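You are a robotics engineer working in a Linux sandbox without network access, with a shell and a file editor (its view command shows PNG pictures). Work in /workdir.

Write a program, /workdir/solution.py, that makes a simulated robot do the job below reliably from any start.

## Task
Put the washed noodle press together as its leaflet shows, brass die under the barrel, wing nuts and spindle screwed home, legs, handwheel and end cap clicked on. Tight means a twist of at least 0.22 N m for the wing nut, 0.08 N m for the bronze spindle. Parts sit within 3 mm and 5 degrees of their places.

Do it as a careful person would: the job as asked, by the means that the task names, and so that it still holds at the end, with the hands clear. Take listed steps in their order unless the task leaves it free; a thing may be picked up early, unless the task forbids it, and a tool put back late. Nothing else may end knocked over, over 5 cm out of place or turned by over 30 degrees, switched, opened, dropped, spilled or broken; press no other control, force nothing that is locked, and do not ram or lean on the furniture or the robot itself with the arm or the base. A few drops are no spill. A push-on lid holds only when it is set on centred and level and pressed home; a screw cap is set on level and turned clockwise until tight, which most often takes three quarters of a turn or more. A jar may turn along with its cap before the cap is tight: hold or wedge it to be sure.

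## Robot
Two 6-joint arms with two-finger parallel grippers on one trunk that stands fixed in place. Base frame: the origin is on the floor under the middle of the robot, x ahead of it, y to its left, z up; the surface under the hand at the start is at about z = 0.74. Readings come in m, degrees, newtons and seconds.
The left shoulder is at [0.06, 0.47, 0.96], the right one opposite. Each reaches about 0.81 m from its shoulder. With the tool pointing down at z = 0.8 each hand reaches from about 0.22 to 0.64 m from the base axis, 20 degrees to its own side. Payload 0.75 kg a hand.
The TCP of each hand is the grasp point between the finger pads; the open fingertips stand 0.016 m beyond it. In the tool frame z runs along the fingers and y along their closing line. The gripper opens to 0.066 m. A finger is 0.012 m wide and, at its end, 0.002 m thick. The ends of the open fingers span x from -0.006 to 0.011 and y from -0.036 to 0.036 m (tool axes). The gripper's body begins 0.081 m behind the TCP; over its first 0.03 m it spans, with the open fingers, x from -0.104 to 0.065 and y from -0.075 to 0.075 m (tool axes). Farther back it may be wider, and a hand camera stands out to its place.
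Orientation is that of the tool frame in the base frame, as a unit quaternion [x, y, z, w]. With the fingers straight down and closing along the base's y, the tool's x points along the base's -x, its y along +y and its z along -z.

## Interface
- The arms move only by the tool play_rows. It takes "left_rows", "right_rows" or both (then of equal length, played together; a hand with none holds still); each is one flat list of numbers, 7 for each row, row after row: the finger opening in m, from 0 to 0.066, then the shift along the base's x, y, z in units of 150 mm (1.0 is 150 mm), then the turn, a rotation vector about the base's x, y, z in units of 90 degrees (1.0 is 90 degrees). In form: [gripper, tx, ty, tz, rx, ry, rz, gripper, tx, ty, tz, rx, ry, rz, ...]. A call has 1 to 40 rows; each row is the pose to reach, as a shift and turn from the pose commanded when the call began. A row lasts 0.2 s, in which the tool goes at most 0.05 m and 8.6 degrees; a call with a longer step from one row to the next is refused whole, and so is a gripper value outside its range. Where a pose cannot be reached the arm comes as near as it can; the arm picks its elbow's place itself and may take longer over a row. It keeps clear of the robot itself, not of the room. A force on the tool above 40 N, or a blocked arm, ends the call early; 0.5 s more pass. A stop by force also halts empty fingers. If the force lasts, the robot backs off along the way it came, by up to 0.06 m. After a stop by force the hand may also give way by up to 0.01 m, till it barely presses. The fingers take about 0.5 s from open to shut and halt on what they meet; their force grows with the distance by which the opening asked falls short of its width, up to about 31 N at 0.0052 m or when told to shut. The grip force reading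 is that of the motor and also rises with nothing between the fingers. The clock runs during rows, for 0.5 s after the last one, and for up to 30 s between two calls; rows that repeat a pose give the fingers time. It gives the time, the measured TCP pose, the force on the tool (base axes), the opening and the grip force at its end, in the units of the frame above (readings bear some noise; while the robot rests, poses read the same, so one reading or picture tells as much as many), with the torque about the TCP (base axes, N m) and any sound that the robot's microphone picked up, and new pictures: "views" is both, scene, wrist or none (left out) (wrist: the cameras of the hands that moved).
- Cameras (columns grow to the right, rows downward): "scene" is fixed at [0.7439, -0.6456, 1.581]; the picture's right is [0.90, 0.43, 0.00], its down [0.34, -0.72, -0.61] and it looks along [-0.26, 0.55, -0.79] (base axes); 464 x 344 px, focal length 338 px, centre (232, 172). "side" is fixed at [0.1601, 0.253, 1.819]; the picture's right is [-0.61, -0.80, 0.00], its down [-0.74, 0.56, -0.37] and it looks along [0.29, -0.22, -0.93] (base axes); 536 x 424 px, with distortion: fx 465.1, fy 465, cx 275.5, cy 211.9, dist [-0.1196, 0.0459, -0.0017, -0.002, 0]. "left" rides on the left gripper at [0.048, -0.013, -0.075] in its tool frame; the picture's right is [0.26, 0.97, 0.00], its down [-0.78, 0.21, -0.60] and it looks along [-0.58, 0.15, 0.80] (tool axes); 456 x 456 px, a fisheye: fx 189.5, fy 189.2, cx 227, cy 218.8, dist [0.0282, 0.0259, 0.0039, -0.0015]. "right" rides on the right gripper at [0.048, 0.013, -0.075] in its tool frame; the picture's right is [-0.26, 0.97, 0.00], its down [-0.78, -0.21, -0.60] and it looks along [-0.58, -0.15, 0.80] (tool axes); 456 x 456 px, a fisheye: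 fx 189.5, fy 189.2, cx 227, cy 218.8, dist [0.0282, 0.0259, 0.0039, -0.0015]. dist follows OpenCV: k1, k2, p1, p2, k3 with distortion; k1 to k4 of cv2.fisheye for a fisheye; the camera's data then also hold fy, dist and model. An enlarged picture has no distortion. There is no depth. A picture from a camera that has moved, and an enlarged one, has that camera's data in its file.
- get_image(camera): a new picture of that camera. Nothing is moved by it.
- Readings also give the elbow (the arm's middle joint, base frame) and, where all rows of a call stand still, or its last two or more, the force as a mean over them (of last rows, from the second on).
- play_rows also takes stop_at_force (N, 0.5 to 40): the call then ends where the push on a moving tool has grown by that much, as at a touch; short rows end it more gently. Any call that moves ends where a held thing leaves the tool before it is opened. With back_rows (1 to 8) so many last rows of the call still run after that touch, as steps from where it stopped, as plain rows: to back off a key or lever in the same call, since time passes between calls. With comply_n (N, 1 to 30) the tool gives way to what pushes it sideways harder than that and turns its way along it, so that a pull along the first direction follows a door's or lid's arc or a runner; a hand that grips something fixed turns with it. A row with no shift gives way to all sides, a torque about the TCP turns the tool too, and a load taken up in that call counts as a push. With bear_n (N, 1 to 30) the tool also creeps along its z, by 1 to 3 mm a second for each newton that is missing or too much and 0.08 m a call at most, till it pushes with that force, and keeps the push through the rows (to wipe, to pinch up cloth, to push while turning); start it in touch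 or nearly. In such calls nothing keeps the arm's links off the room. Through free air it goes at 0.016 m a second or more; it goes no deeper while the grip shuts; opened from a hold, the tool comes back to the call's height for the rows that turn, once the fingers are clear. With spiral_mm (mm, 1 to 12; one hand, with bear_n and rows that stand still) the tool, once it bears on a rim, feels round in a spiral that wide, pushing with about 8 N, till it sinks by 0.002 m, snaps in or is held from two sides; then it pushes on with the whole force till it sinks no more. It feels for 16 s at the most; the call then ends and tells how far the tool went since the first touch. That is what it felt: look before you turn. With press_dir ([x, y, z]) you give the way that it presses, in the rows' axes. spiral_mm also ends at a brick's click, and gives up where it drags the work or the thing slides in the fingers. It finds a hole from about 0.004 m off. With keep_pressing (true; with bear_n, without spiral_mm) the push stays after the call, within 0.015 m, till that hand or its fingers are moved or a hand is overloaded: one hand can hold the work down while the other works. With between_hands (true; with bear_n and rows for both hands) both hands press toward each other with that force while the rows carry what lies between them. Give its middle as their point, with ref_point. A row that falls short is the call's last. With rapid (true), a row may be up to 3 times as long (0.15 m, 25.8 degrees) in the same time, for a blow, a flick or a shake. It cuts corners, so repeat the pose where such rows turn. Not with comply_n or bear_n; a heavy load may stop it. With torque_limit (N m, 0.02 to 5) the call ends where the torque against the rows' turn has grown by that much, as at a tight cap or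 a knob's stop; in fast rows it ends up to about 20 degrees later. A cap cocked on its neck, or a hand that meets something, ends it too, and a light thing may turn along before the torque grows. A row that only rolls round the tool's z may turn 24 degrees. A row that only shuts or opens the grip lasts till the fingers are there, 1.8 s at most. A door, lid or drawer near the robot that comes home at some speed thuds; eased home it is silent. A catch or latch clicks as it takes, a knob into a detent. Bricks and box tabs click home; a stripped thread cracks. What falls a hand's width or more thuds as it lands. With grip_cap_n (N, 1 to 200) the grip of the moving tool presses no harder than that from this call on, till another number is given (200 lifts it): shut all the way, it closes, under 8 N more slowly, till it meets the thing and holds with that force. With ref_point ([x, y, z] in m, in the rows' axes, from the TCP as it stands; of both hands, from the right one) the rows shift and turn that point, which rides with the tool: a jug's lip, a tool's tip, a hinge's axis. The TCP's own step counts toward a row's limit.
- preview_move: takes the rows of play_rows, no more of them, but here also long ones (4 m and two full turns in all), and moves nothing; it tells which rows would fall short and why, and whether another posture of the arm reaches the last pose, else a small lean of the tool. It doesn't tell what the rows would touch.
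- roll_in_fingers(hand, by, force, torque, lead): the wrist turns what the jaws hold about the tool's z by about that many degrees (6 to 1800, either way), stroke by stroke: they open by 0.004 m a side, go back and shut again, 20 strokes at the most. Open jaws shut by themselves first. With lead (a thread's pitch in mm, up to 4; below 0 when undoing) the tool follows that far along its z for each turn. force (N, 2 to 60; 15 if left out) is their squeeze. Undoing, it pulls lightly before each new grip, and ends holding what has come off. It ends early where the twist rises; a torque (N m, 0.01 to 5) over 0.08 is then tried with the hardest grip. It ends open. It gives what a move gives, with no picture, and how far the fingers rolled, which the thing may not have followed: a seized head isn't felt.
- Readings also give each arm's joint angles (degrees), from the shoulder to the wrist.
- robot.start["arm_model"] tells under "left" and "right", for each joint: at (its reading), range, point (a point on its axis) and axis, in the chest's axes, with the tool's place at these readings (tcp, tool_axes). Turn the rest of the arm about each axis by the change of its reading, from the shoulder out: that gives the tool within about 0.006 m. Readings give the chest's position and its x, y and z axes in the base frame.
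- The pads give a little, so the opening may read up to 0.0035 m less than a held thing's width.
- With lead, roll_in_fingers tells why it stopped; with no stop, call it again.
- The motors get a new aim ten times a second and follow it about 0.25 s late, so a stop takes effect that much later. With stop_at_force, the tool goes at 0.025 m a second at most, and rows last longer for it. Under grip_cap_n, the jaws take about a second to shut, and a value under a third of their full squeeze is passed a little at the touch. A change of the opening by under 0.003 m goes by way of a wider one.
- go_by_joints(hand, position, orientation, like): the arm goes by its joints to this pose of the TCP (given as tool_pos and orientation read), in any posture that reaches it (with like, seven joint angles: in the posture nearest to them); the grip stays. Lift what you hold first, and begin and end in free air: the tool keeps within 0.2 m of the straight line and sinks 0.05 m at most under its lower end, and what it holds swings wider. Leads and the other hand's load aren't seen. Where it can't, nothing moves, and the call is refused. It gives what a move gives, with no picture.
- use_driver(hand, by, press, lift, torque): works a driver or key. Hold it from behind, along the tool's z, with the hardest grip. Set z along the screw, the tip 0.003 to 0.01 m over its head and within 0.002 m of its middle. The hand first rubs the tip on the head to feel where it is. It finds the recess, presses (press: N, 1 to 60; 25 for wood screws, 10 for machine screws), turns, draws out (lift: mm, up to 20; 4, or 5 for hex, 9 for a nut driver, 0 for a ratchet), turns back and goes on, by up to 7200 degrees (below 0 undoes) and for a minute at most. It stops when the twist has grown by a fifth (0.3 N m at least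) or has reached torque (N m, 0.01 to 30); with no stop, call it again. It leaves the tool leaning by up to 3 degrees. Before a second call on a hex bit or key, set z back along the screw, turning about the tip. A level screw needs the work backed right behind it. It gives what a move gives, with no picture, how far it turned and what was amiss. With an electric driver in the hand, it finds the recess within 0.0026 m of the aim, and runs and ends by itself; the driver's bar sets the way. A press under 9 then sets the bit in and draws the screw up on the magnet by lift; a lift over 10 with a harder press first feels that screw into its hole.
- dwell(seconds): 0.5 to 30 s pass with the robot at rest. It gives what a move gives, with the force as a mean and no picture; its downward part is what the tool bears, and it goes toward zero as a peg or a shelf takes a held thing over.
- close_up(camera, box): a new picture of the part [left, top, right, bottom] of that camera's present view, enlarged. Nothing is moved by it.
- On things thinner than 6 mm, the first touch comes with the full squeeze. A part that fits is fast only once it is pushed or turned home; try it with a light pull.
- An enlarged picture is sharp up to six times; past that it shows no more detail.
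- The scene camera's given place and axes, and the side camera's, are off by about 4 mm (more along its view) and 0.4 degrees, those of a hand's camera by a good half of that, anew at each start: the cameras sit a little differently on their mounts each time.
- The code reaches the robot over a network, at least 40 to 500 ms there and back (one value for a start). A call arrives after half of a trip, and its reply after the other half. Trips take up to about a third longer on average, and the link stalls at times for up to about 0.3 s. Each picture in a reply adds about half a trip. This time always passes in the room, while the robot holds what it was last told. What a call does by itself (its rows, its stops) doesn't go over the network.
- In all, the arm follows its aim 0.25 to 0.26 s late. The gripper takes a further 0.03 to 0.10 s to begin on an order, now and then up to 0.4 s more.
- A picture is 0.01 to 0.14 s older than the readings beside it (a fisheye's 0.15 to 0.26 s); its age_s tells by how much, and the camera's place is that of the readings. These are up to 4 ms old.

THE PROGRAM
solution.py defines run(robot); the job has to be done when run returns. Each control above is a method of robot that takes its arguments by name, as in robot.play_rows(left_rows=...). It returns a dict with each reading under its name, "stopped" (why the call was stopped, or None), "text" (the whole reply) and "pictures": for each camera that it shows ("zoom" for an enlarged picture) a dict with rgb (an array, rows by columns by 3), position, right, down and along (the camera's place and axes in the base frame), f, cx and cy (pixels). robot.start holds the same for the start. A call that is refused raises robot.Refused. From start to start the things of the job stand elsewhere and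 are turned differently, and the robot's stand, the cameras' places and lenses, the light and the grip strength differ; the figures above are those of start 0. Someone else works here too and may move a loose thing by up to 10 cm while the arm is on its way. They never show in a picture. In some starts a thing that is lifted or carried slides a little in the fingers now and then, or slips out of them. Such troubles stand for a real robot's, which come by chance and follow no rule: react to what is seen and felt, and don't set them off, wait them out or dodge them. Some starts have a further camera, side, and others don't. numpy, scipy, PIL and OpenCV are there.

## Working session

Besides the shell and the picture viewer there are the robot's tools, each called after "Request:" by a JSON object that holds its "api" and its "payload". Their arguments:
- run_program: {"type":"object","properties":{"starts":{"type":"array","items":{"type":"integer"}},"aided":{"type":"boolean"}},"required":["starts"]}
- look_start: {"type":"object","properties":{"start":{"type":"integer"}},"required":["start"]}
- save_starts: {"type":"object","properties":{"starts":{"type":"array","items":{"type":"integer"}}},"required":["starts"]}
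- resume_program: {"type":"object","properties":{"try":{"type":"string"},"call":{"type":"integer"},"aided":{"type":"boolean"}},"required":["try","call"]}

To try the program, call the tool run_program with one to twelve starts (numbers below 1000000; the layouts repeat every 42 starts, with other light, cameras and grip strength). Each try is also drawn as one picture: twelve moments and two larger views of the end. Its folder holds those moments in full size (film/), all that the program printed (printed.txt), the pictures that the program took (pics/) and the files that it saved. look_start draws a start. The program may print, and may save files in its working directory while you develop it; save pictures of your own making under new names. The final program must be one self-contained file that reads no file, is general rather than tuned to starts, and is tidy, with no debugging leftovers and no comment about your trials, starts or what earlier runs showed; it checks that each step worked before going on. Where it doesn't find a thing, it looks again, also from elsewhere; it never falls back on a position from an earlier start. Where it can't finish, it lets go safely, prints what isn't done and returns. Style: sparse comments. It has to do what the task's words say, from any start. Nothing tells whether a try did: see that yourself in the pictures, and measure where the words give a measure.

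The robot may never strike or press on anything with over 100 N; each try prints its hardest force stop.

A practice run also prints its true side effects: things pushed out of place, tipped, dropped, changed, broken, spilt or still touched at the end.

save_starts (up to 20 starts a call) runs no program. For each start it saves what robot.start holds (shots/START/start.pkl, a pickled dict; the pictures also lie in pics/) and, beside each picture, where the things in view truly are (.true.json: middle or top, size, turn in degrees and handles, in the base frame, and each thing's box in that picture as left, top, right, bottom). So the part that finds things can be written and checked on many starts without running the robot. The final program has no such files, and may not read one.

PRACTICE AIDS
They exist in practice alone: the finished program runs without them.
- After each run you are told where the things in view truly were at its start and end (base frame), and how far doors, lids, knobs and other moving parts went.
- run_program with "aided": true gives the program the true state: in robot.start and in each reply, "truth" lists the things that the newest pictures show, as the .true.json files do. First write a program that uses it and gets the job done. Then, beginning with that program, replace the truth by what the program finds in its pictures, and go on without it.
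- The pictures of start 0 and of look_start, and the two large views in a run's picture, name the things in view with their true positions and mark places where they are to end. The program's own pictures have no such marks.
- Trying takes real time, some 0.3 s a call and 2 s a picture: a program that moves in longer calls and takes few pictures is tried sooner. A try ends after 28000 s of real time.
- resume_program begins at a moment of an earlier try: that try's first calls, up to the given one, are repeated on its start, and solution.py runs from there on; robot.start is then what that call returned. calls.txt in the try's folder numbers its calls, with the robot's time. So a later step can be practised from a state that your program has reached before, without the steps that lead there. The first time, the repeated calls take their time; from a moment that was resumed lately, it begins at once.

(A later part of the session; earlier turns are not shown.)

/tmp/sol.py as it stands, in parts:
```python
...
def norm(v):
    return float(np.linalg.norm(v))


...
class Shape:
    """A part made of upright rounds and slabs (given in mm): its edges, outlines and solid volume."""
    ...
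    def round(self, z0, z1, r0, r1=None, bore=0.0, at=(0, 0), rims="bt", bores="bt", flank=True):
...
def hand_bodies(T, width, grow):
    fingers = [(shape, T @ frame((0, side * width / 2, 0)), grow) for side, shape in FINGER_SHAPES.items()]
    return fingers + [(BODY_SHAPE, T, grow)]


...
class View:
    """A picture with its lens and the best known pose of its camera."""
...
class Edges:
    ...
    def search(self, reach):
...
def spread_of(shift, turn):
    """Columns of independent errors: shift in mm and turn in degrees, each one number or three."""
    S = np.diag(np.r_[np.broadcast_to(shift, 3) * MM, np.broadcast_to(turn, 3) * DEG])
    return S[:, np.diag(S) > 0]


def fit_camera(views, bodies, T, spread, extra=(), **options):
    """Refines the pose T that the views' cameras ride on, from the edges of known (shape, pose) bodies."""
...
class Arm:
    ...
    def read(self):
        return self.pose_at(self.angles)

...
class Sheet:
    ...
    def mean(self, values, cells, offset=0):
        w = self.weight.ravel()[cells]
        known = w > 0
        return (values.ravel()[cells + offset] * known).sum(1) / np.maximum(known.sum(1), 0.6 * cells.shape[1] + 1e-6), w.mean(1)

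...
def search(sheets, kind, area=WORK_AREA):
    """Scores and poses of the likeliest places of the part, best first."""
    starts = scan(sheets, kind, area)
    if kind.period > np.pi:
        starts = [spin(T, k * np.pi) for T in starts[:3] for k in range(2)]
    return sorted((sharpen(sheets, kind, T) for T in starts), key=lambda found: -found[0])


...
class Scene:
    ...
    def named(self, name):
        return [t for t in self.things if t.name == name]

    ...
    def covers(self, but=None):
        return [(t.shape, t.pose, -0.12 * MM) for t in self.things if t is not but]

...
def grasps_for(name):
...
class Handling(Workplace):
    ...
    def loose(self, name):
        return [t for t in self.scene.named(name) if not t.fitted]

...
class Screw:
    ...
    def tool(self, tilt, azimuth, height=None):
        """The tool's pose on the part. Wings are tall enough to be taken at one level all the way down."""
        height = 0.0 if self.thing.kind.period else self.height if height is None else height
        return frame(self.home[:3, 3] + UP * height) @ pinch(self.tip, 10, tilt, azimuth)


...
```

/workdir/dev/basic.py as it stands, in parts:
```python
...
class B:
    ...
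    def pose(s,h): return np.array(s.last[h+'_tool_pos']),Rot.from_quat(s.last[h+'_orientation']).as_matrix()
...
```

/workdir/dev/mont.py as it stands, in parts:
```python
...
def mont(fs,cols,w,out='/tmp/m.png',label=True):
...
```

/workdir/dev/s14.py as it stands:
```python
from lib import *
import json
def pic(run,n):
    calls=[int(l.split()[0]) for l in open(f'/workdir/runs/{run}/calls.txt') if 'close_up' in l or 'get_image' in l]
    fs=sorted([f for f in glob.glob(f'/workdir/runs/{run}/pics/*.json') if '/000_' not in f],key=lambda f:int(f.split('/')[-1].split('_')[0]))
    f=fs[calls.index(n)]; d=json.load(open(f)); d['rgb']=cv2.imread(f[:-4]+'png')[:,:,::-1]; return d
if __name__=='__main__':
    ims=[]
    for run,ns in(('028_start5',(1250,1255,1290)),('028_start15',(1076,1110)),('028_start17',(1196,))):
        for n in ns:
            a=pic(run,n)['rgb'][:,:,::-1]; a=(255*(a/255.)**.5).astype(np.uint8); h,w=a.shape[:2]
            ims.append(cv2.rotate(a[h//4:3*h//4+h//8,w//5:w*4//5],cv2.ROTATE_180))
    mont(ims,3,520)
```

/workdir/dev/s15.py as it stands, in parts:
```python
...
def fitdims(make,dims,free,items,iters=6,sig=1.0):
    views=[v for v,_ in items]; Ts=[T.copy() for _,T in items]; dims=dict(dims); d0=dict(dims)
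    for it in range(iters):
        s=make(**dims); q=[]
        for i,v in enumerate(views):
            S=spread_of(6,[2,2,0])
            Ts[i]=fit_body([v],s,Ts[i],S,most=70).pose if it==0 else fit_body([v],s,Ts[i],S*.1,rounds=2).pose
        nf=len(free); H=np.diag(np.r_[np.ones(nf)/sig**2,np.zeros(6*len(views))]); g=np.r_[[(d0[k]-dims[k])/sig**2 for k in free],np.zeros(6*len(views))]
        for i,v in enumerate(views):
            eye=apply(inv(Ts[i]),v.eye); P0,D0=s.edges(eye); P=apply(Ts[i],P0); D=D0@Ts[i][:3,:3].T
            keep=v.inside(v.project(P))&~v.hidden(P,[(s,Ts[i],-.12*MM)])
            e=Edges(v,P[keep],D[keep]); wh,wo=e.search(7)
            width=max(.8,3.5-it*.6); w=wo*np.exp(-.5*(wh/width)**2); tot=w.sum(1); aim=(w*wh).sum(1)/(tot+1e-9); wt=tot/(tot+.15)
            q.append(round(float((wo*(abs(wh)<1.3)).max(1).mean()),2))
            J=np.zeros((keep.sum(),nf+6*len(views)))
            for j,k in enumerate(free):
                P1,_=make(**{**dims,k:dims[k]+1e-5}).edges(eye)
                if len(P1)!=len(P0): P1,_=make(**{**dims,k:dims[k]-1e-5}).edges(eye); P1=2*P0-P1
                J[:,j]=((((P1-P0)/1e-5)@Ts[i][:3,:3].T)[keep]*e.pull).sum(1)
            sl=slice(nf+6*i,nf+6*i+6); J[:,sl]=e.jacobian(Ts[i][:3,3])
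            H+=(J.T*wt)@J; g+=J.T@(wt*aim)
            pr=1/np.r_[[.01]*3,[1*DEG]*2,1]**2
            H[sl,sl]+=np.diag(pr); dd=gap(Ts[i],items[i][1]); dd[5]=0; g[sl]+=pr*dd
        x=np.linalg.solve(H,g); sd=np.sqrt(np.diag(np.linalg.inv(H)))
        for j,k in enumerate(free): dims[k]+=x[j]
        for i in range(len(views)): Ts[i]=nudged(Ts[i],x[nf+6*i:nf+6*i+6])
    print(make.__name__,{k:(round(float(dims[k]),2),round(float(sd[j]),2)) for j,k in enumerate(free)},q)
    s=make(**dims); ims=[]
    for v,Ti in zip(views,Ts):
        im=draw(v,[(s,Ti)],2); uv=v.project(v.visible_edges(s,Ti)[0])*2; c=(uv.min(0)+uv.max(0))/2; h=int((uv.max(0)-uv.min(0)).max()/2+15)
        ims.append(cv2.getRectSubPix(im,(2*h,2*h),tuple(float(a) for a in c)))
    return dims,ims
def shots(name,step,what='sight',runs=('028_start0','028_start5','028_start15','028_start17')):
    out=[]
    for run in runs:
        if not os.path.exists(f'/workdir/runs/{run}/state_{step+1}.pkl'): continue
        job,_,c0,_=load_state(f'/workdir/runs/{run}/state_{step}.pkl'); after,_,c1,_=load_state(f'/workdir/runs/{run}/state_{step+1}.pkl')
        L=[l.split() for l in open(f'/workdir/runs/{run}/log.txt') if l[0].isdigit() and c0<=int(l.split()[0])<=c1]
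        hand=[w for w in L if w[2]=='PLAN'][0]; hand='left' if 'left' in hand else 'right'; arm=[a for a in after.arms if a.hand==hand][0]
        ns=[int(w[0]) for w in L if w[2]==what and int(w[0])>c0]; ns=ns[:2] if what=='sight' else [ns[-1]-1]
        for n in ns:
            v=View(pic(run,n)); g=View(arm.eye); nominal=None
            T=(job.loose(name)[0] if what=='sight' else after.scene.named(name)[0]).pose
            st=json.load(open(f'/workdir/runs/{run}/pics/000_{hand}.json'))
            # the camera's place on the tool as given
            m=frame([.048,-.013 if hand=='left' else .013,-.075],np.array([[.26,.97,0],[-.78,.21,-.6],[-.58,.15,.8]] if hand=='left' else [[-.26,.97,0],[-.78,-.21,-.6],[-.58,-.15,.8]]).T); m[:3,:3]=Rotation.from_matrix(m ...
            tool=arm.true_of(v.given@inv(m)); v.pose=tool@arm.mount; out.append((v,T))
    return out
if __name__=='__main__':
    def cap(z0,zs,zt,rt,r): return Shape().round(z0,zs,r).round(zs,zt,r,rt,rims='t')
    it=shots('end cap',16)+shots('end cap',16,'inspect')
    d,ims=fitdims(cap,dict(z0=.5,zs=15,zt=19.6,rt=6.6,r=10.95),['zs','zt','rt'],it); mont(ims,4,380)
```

View /tmp/m.png

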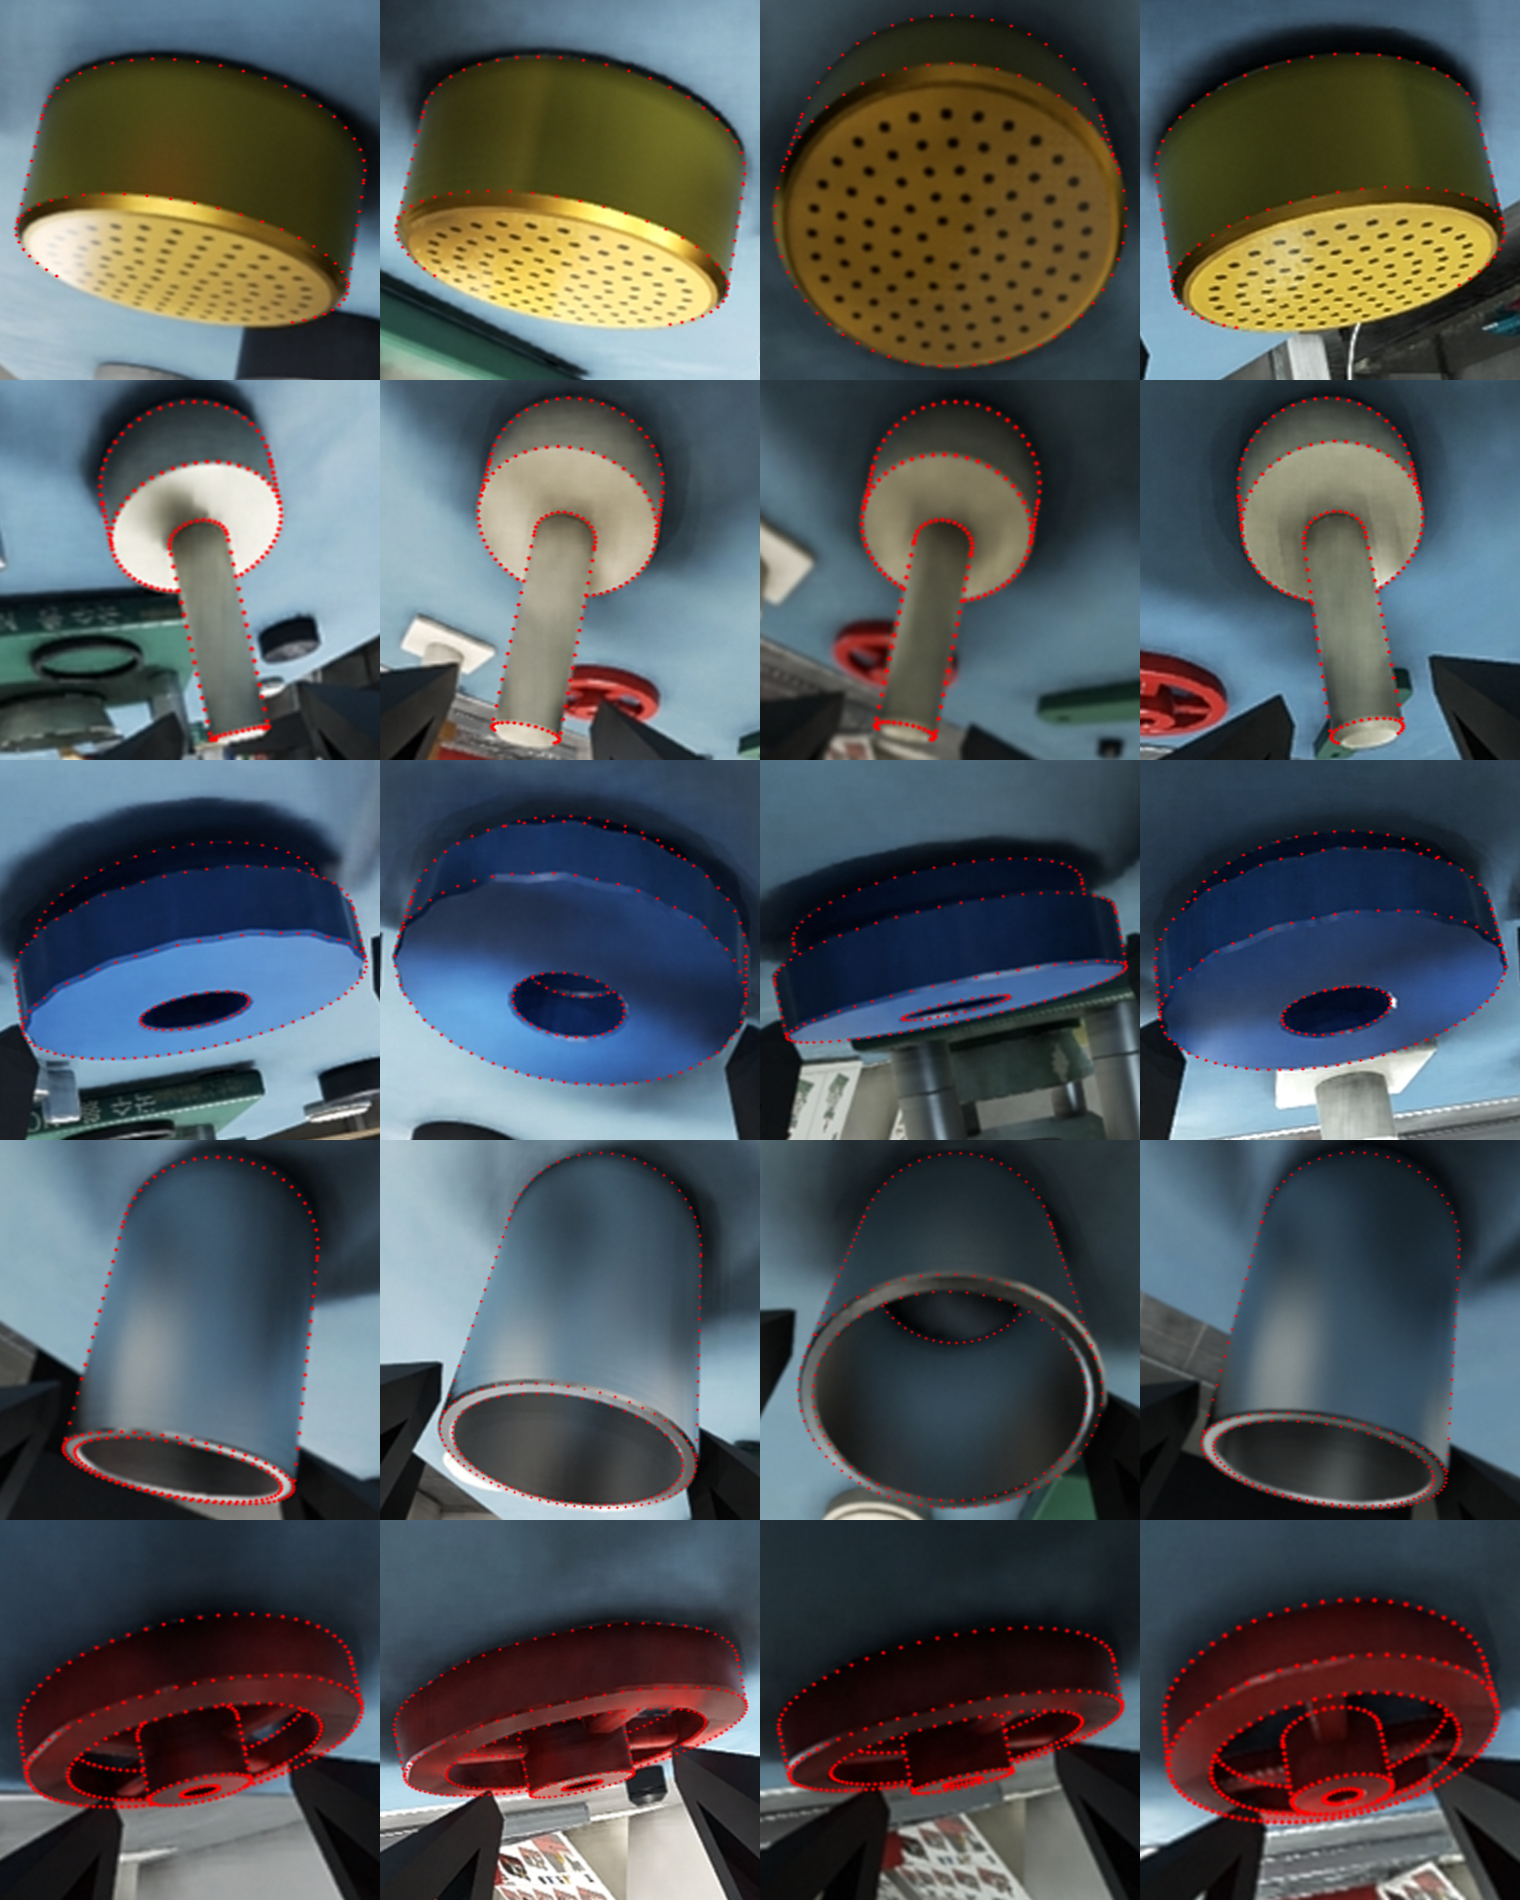

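```bash
cd /workdir/dev; python3 - <<'E'
s=open('s15.py').read()
s=s.replace("views=[v for v,_ in items]; Ts=[T.copy() for _,T in items]","views=[v for v,_ in items]; Ts=[T.copy() for _,T in items]; known=[getattr(v,'known',0) for v in views]")
s=s.replace("            S=spread_of(6,[2,2,0])\n","            S=spread_of(6,[2,2,0]) if not known[i] else spread_of(1,[1,1,0])\n")
s=s.replace("pr=1/np.r_[[.01]*3,[1*DEG]*2,1]**2","pr=1/np.r_[[.01]*3,[1*DEG]*2,1]**2 if not known[i] else 1/np.r_[.0001,.0001,.00005,.1*DEG,.1*DEG,1]**2")
s=s.replace("T=(job.loose(name)[0] if what=='sight' else after.scene.named(name)[0]).pose","""plan=[w for w in L if w[2]=='PLAN'][0]; src=np.array([float(plan[-4][1:]),float(plan[-3][:-1])])
            th=min(job.loose(name),key=lambda t:norm(t.pose[:2,3]-src)) if what=='sight' else after.scene.named(name)[-1]; T=th.pose""")
s=s.replace("v.pose=tool@arm.mount; out.append((v,T))","""v.pose=tool@arm.mount
            if what=='inspect':
                w=View(pic(run,n+1)); w.pose=v.pose.copy()
                for x in(v,w): x.blockers=hand_bodies(tool,grasps_for(name)[0].release,3*MM)
                fit=fit_camera([v,w],[t.body for t in after.scene.things if t.fitted and t is not th],tool,spread_of(1.5,.4),[(th.shape,T,2*MM)])
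                v.known=1; v.blockers+=after.scene.covers(th)
            out.append((v,T))""")
open('s15.py','w').write(s)
E
cat > s16.py <<'E'
from s15 import *
out=[]
def go(make,dims,free,name,step,extra=()):
    it=[]
    for n,s in [(name,step),*extra]: it+=shots(n,s)+shots(n,s,'inspect')
    d,ims=fitdims(make,dims,free,it); out.extend(ims[8:12])
def cap(z0,zs,zt,rt,r): return Shape().round(z0,zs,r).round(zs,zt,r,rt,rims='t')
go(cap,dict(z0=.5,zs=15.5,zt=19.5,rt=6.9,r=10.95),['z0','zs','zt','rt','r'],'end cap',16)
def die(z0,zs,r): return Shape().round(z0,zs,r).round(zs,18,19.,rims='',flank=False)
go(die,dict(z0=1,zs=16.9,r=22),['z0','zs','r'],'brass die',7,[('black die',17),('white die',18)])
def leg(z0,z1,z2,z3,rp,rt,zg,r): return Shape().round(z0,z1,r).round(z1,z2,rp).round(z2,z3,rp,rt,rims='t').arc(zg,r)
d=dict(z0=0.3,z1=60,z2=69.3,z3=71,rp=4.95,rt=3.2,zg=17,r=10.9); go(leg,d,list(d),'leg',0,[('leg',1),('leg',2),('leg',3)])
def piston(z0,z1,z2,r,R): return Shape().round(z0,z1,R).round(z1,z2,r).round(z2,76,7.5,rims='',flank=False)
d=dict(z0=0.5,z1=14,z2=74.2,r=8.95,R=25.35); go(piston,d,list(d),'piston',9)
def lid(z0,z1,z2,r0,b,r): return Shape().round(z1,z2,r,bore=b).round(z0,z1,r0,bore=b,rims='b',bores='b')
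d=dict(z0=.3,z1=7,z2=16,r0=25.3,b=9.8,r=29.1); go(lid,d,list(d),'lid',10)
def barrel(z0,z1,b,r): return Shape().round(z0,z1,r,bore=b)
d=dict(z0=.4,z1=69.6,b=26.5,r=29.15); go(barrel,d,list(d),'barrel',8)
def wheel(z0,z1,b,zh,rh,bh,r): return Shape().round(z0,z1,r,bore=b).round(z0,zh,rh,bore=bh)
d=dict(z0=0,z1=10,b=32.7,zh=17,rh=13.9,bh=5.4,r=41.5); go(wheel,d,list(d),'handwheel',15)
def seal(z0,z1,b,r): return Shape().round(z0,z1,r,bore=b)
d=dict(z0=.4,z1=4.7,b=25.9,r=29.35); go(seal,d,list(d),'seal',6)
mont(out,8,240)
E
python3 s16.py
```

```text
cap {'z0': (1.11, 0.05), 'zs': (15.99, 0.04), 'zt': (19.82, 0.04), 'rt': (6.72, 0.03), 'r': (10.79, 0.02)} [0.72, 0.72, 0.76, 0.7, 0.64, 0.72, 0.71, 0.7, 0.72, 0.72, 0.69, 0.68]
die {'z0': (0.96, 0.05), 'zs': (16.92, 0.04), 'r': (22.05, 0.02)} [0.75, 0.74, 0.81, 0.78, 0.62, 0.65, 0.76, 0.78, 0.58, 0.76, 0.69, 0.64, 0.7, 0.69, 0.74, 0.69, 0.56, 0.52, 0.74, 0.7, 0.75, 0.8, 0.6, 0.63, 0.79, 0.79, 0.87, 0.78, 0.81, 0.69, 0.82, 0.74, 0.85, 0.88, 0.71, 0.75]Traceback (most recent call last):
  File "/workdir/dev/s16.py", line 12, in <module>
    d=dict(z0=0.3,z1=60,z2=69.3,z3=71,rp=4.95,rt=3.2,zg=17,r=10.9); go(leg,d,list(d),'leg',0,[('leg',1),('leg',2),('leg',3)])
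                                                                    ~~^^^^^^^^^^^^^^^^^^^^^^^^^^^^^^^^^^^^^^^^^^^^^^^^^^^^^^^
  File "/workdir/dev/s16.py", line 6, in go
    d,ims=fitdims(make,dims,free,it); out.extend(ims[8:12])
          ~~~~~~~^^^^^^^^^^^^^^^^^^^
  File "/workdir/dev/s15.py", line 13, in fitdims
    e=Edges(v,P[keep],D[keep]); wh,wo=e.search(7)
                                      ~~~~~~~~^^^
  File "/workdir/src/c_vision.py", line 109, in search
    g = sum(self.view.strength(line + k * self.tangent[:, None], self.normal) for k in (-1.5, 0, 1.5)) / 3
        ~~~^^^^^^^^^^^^^^^^^^^^^^^^^^^^^^^^^^^^^^^^^^^^^^^^^^^^^^^^^^^^^^^^^^^^^^^^^^^^^^^^^^^^^^^^^^^
  File "/workdir/src/c_vision.py", line 109, in <genexpr>
    g = sum(self.view.strength(line + k * self.tangent[:, None], self.normal) for k in (-1.5, 0, 1.5)) / 3
            ~~~~~~~~~~~~~~~~~~^^^^^^^^^^^^^^^^^^^^^^^^^^^^^^^^^^^^^^^^^^^^^^^
  File "/workdir/src/c_vision.py", line 58, in strength
    gx, gy = (cv2.remap(g, uv, None, cv2.INTER_LINEAR) for g in self.slopes)
    ^^^^^^
  File "/workdir/src/c_vision.py", line 58, in <genexpr>
    gx, gy = (cv2.remap(g, uv, None, cv2.INTER_LINEAR) for g in self.slopes)
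              ~~~~~~~~~^^^^^^^^^^^^^^^^^^^^^^^^^^^^^^^
cv2.error: OpenCV(4.12.0) /io/opencv/modules/imgproc/src/imgwarp.cpp:1703: error: (-215:Assertion failed) !_map1.empty() in function 'remap'
```

View /tmp/m.png

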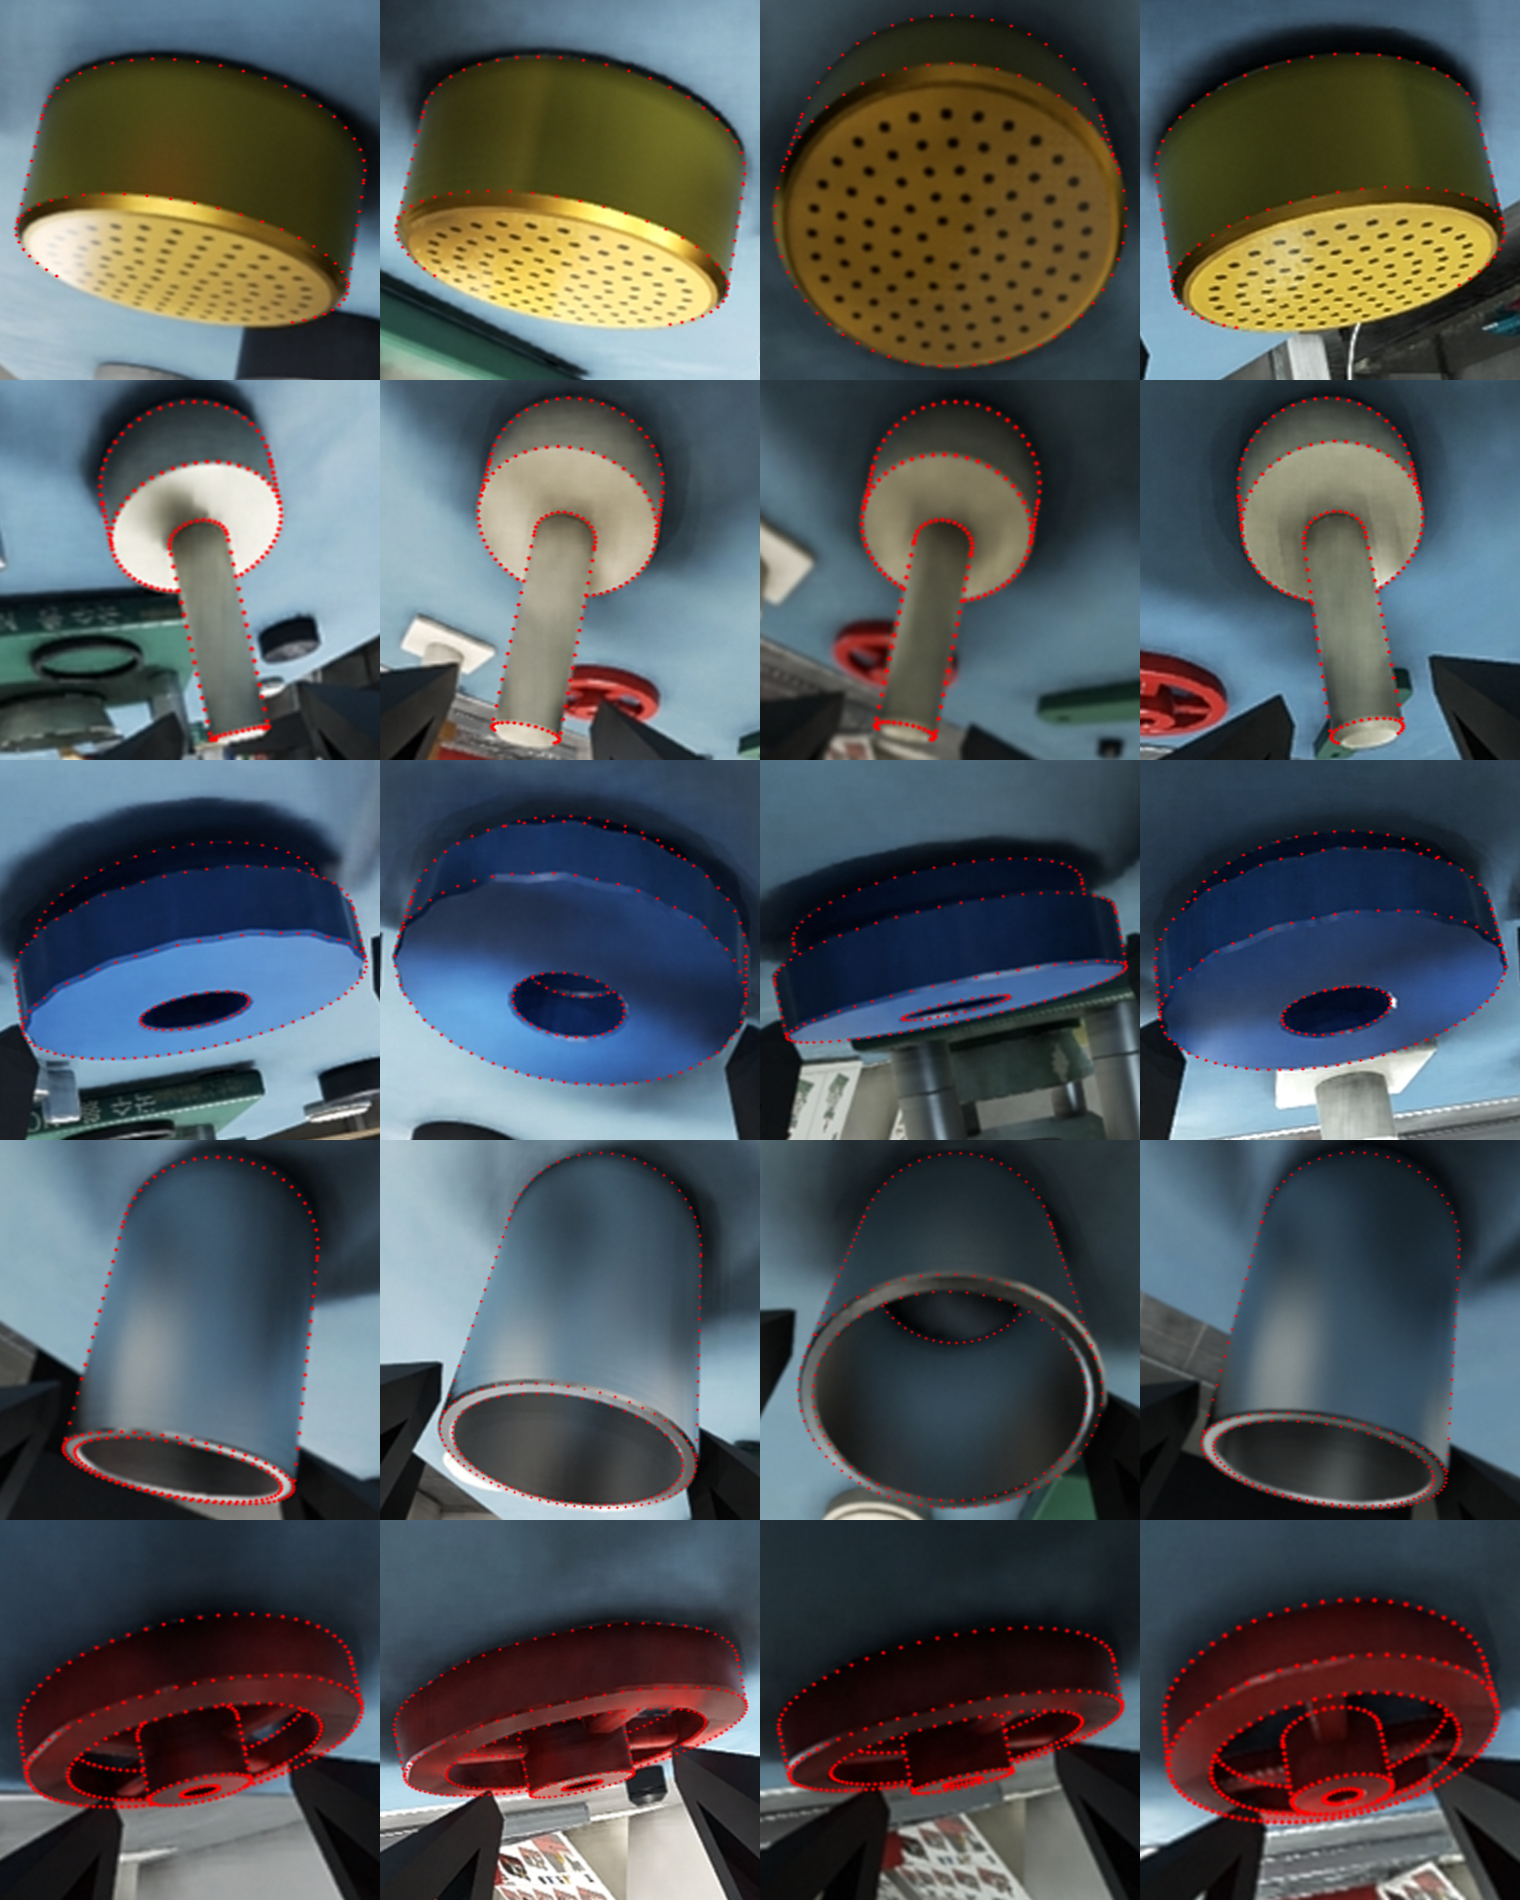

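```bash
cd /workdir/dev; sed -i 's/    d,ims=fitdims(make,dims,free,it); out.extend(ims\[8:12\])/    it=[(v,T) for v,T in it if fit_body([v],KINDS[name].shape,T,spread_of(6,[2,2,0]),most=70).quality>.45]\n    d,ims=fitdims(make,dims,free,it); out.extend(ims[-4:])/' s16.py; sed -i '/^go(cap/d;/^go(die/d' s16.py; sed -i 's/for j,k in enumerate(free)},q)/for j,k in enumerate(free)},round(np.mean(q),2),len(q),sum(known))/' s15.py; python3 s16.py
```

```text
leg {'z0': (0.34, 0.1), 'z1': (60.36, 0.06), 'z2': (69.76, 0.06), 'z3': (71.82, 0.06), 'rp': (4.97, 0.01), 'rt': (2.94, 0.02), 'zg': (16.95, 0.08), 'r': (11.02, 0.01)} 0.6 46 16
piston {'z0': (1.95, 0.49), 'z1': (15.45, 0.4), 'z2': (74.64, 0.15), 'r': (8.96, 0.06), 'R': (25.48, 0.19)} 0.7 12 4
lid {'z0': (1.53, 0.11), 'z1': (7.65, 0.08), 'z2': (16.79, 0.08), 'r0': (24.72, 0.09), 'b': (9.49, 0.04), 'r': (28.76, 0.04)} 0.72 12 4
barrel {'z0': (1.33, 0.2), 'z1': (69.25, 0.1), 'b': (26.22, 0.04), 'r': (28.93, 0.04)} 0.65 12 4
wheel {'z0': (-0.22, 0.07), 'z1': (9.97, 0.06), 'b': (32.66, 0.05), 'zh': (17.13, 0.07), 'rh': (13.69, 0.05), 'bh': (5.31, 0.09), 'r': (41.39, 0.04)} 0.69 12 4
seal {'z0': (0.59, 0.06), 'z1': (4.45, 0.06), 'b': (26.1, 0.03), 'r': (29.44, 0.03)} 0.73 12 4
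```

```bash
cd /workdir; python3 - <<'E'
import glob,re,collections,numpy as np
D=collections.defaultdict(lambda:collections.defaultdict(list))
for f in sorted(glob.glob('runs/028_*/log.txt')):
    name=None; seek=0
    for l in open(f):
        w=l.split()
        if len(w)<3: continue
        if w[2]=='PLAN': name=re.search(r'PLAN (.*?) (left|right)',l)[1]; hand='left' if ' left ' in l else 'right'
        if w[2]=='load': D[name]['load'].append(float(w[3]))
        if w[2]=='seek': seek=float(w[3])
        if w[2]=='inside': D[name]['seek'].append(seek); seek=0
        if w[2]=='seen':
            v=np.array(re.search(r'\[(.*)\]',l)[1].split(),float)
            if np.abs(v[:3]).max()<9:
                a=-0.8 if hand=='left' else .8; D[name]['seen'].append([v[0]*np.cos(a)+v[1]*np.sin(a),(-v[0]*np.sin(a)+v[1]*np.cos(a))*np.sign(a),v[2]])
np.set_printoptions(precision=1,suppress=True,linewidth=200)
for n,d in D.items(): print(f'{n:10s} load',np.array(d['load'])[:9],'seek',np.array([s for s in d['seek'] if s]),len(d['seek']),'seen',np.mean(d['seen'],0),np.std(d['seen'],0))
E
```

```text
leg        load [2.9 2.7 1.4 2.1 2.8 0.7 4.1 0.  6.1] seek [2.  1.2 1.2 1.2 1.2 1.2] 36 seen [-0.3  0.2  0.3] [0.8 0.4 0.6]
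dish       load [0.3 0.6 0.  2.1 0.  0.  2.2 0. ] seek [] 8 seen [0.8 0.2 0.9] [0.3 0.3 0.4]
table      load [8.  8.  7.6 7.7 8.  8.  8.  8.  8. ] seek [1.2 1.2 1.2] 11 seen [-0.3  0.  -0.6] [0.3 0.5 0.8]
seal       load [0.  0.  0.5 0.4 0.  0.  0.5 0. ] seek [1.2] 8 seen [ 0.3 -0.1  2.6] [0.4 0.5 1.4]
brass die  load [2.1 2.8 4.3 4.4 3.2 0.6 3.  1.6 1.5] seek [2.  1.2 1.2 1.2] 30 seen [-0.6 -1.   2. ] [2.3 1.7 4.4]
barrel     load [5.3 3.2 3.6 2.6 2.  3.6 4.6] seek [1.2 1.9 2.2 1.2 1.2] 9 seen [ 0.8 -0.4  1.4] [2.  0.5 2.6]
piston     load [1.8 0.  0.6 0.  0.4 0.  0.7 1.6 2.8] seek [] 23 seen [ 1.4 -0.   1.6] [0.8 1.1 0.5]
lid        load [0.9 0.7 1.7 0.  0.8] seek [3.1 1.2 1.2] 5 seen [ 1.3 -0.2  2.3] [0.4 0.5 1. ]
yoke       load [3.  2.9 4.4 1.2 2.6 3. ] seek [2.9 3.1 1.7] 7 seen [ 0.3 -0.4  1.7] [0.5 0.3 1.8]
wing nut   load [0.  0.  0.7 0.3 1.3 0.  1.4 1.6 0. ] seek [1.2 1.2 2.2 2.2 1.2 1.2] 13 seen [ 1.  -0.4  0.1] [1.3 0.7 1.6]
spindle    load [1.4 0.  3.3 2. ] seek [] 4 seen [ 1.2 -0.2 -0.2] [0.3 0.5 0.1]
handwheel  load [0.  0.1 1.7 0.8] seek [1.2] 4 seen [ 0.1  0.1 -0.1] [0.2 0.1 0.2]
end cap    load [0.  0.  1.5 0. ] seek [3.3 3.3 3.3 4.3] 4 seen [ 1.6 -0.7 -0.1] [3.2 0.8 0.4]
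black die  load [2.2 0.9 0.6 0.1 1.4 0.  0. ] seek [2.2 2.2 1.2 2.2 2.2] 12 seen [0.6 0.  3.2] [0.5 0.6 1.5]
white die  load [0.4 0.7 0.9 0.  0.  2.9] seek [1.2 2.2 2.2 1.2] 8 seen [0.9 0.2 2.3] [0.2 0.6 0.9]
```

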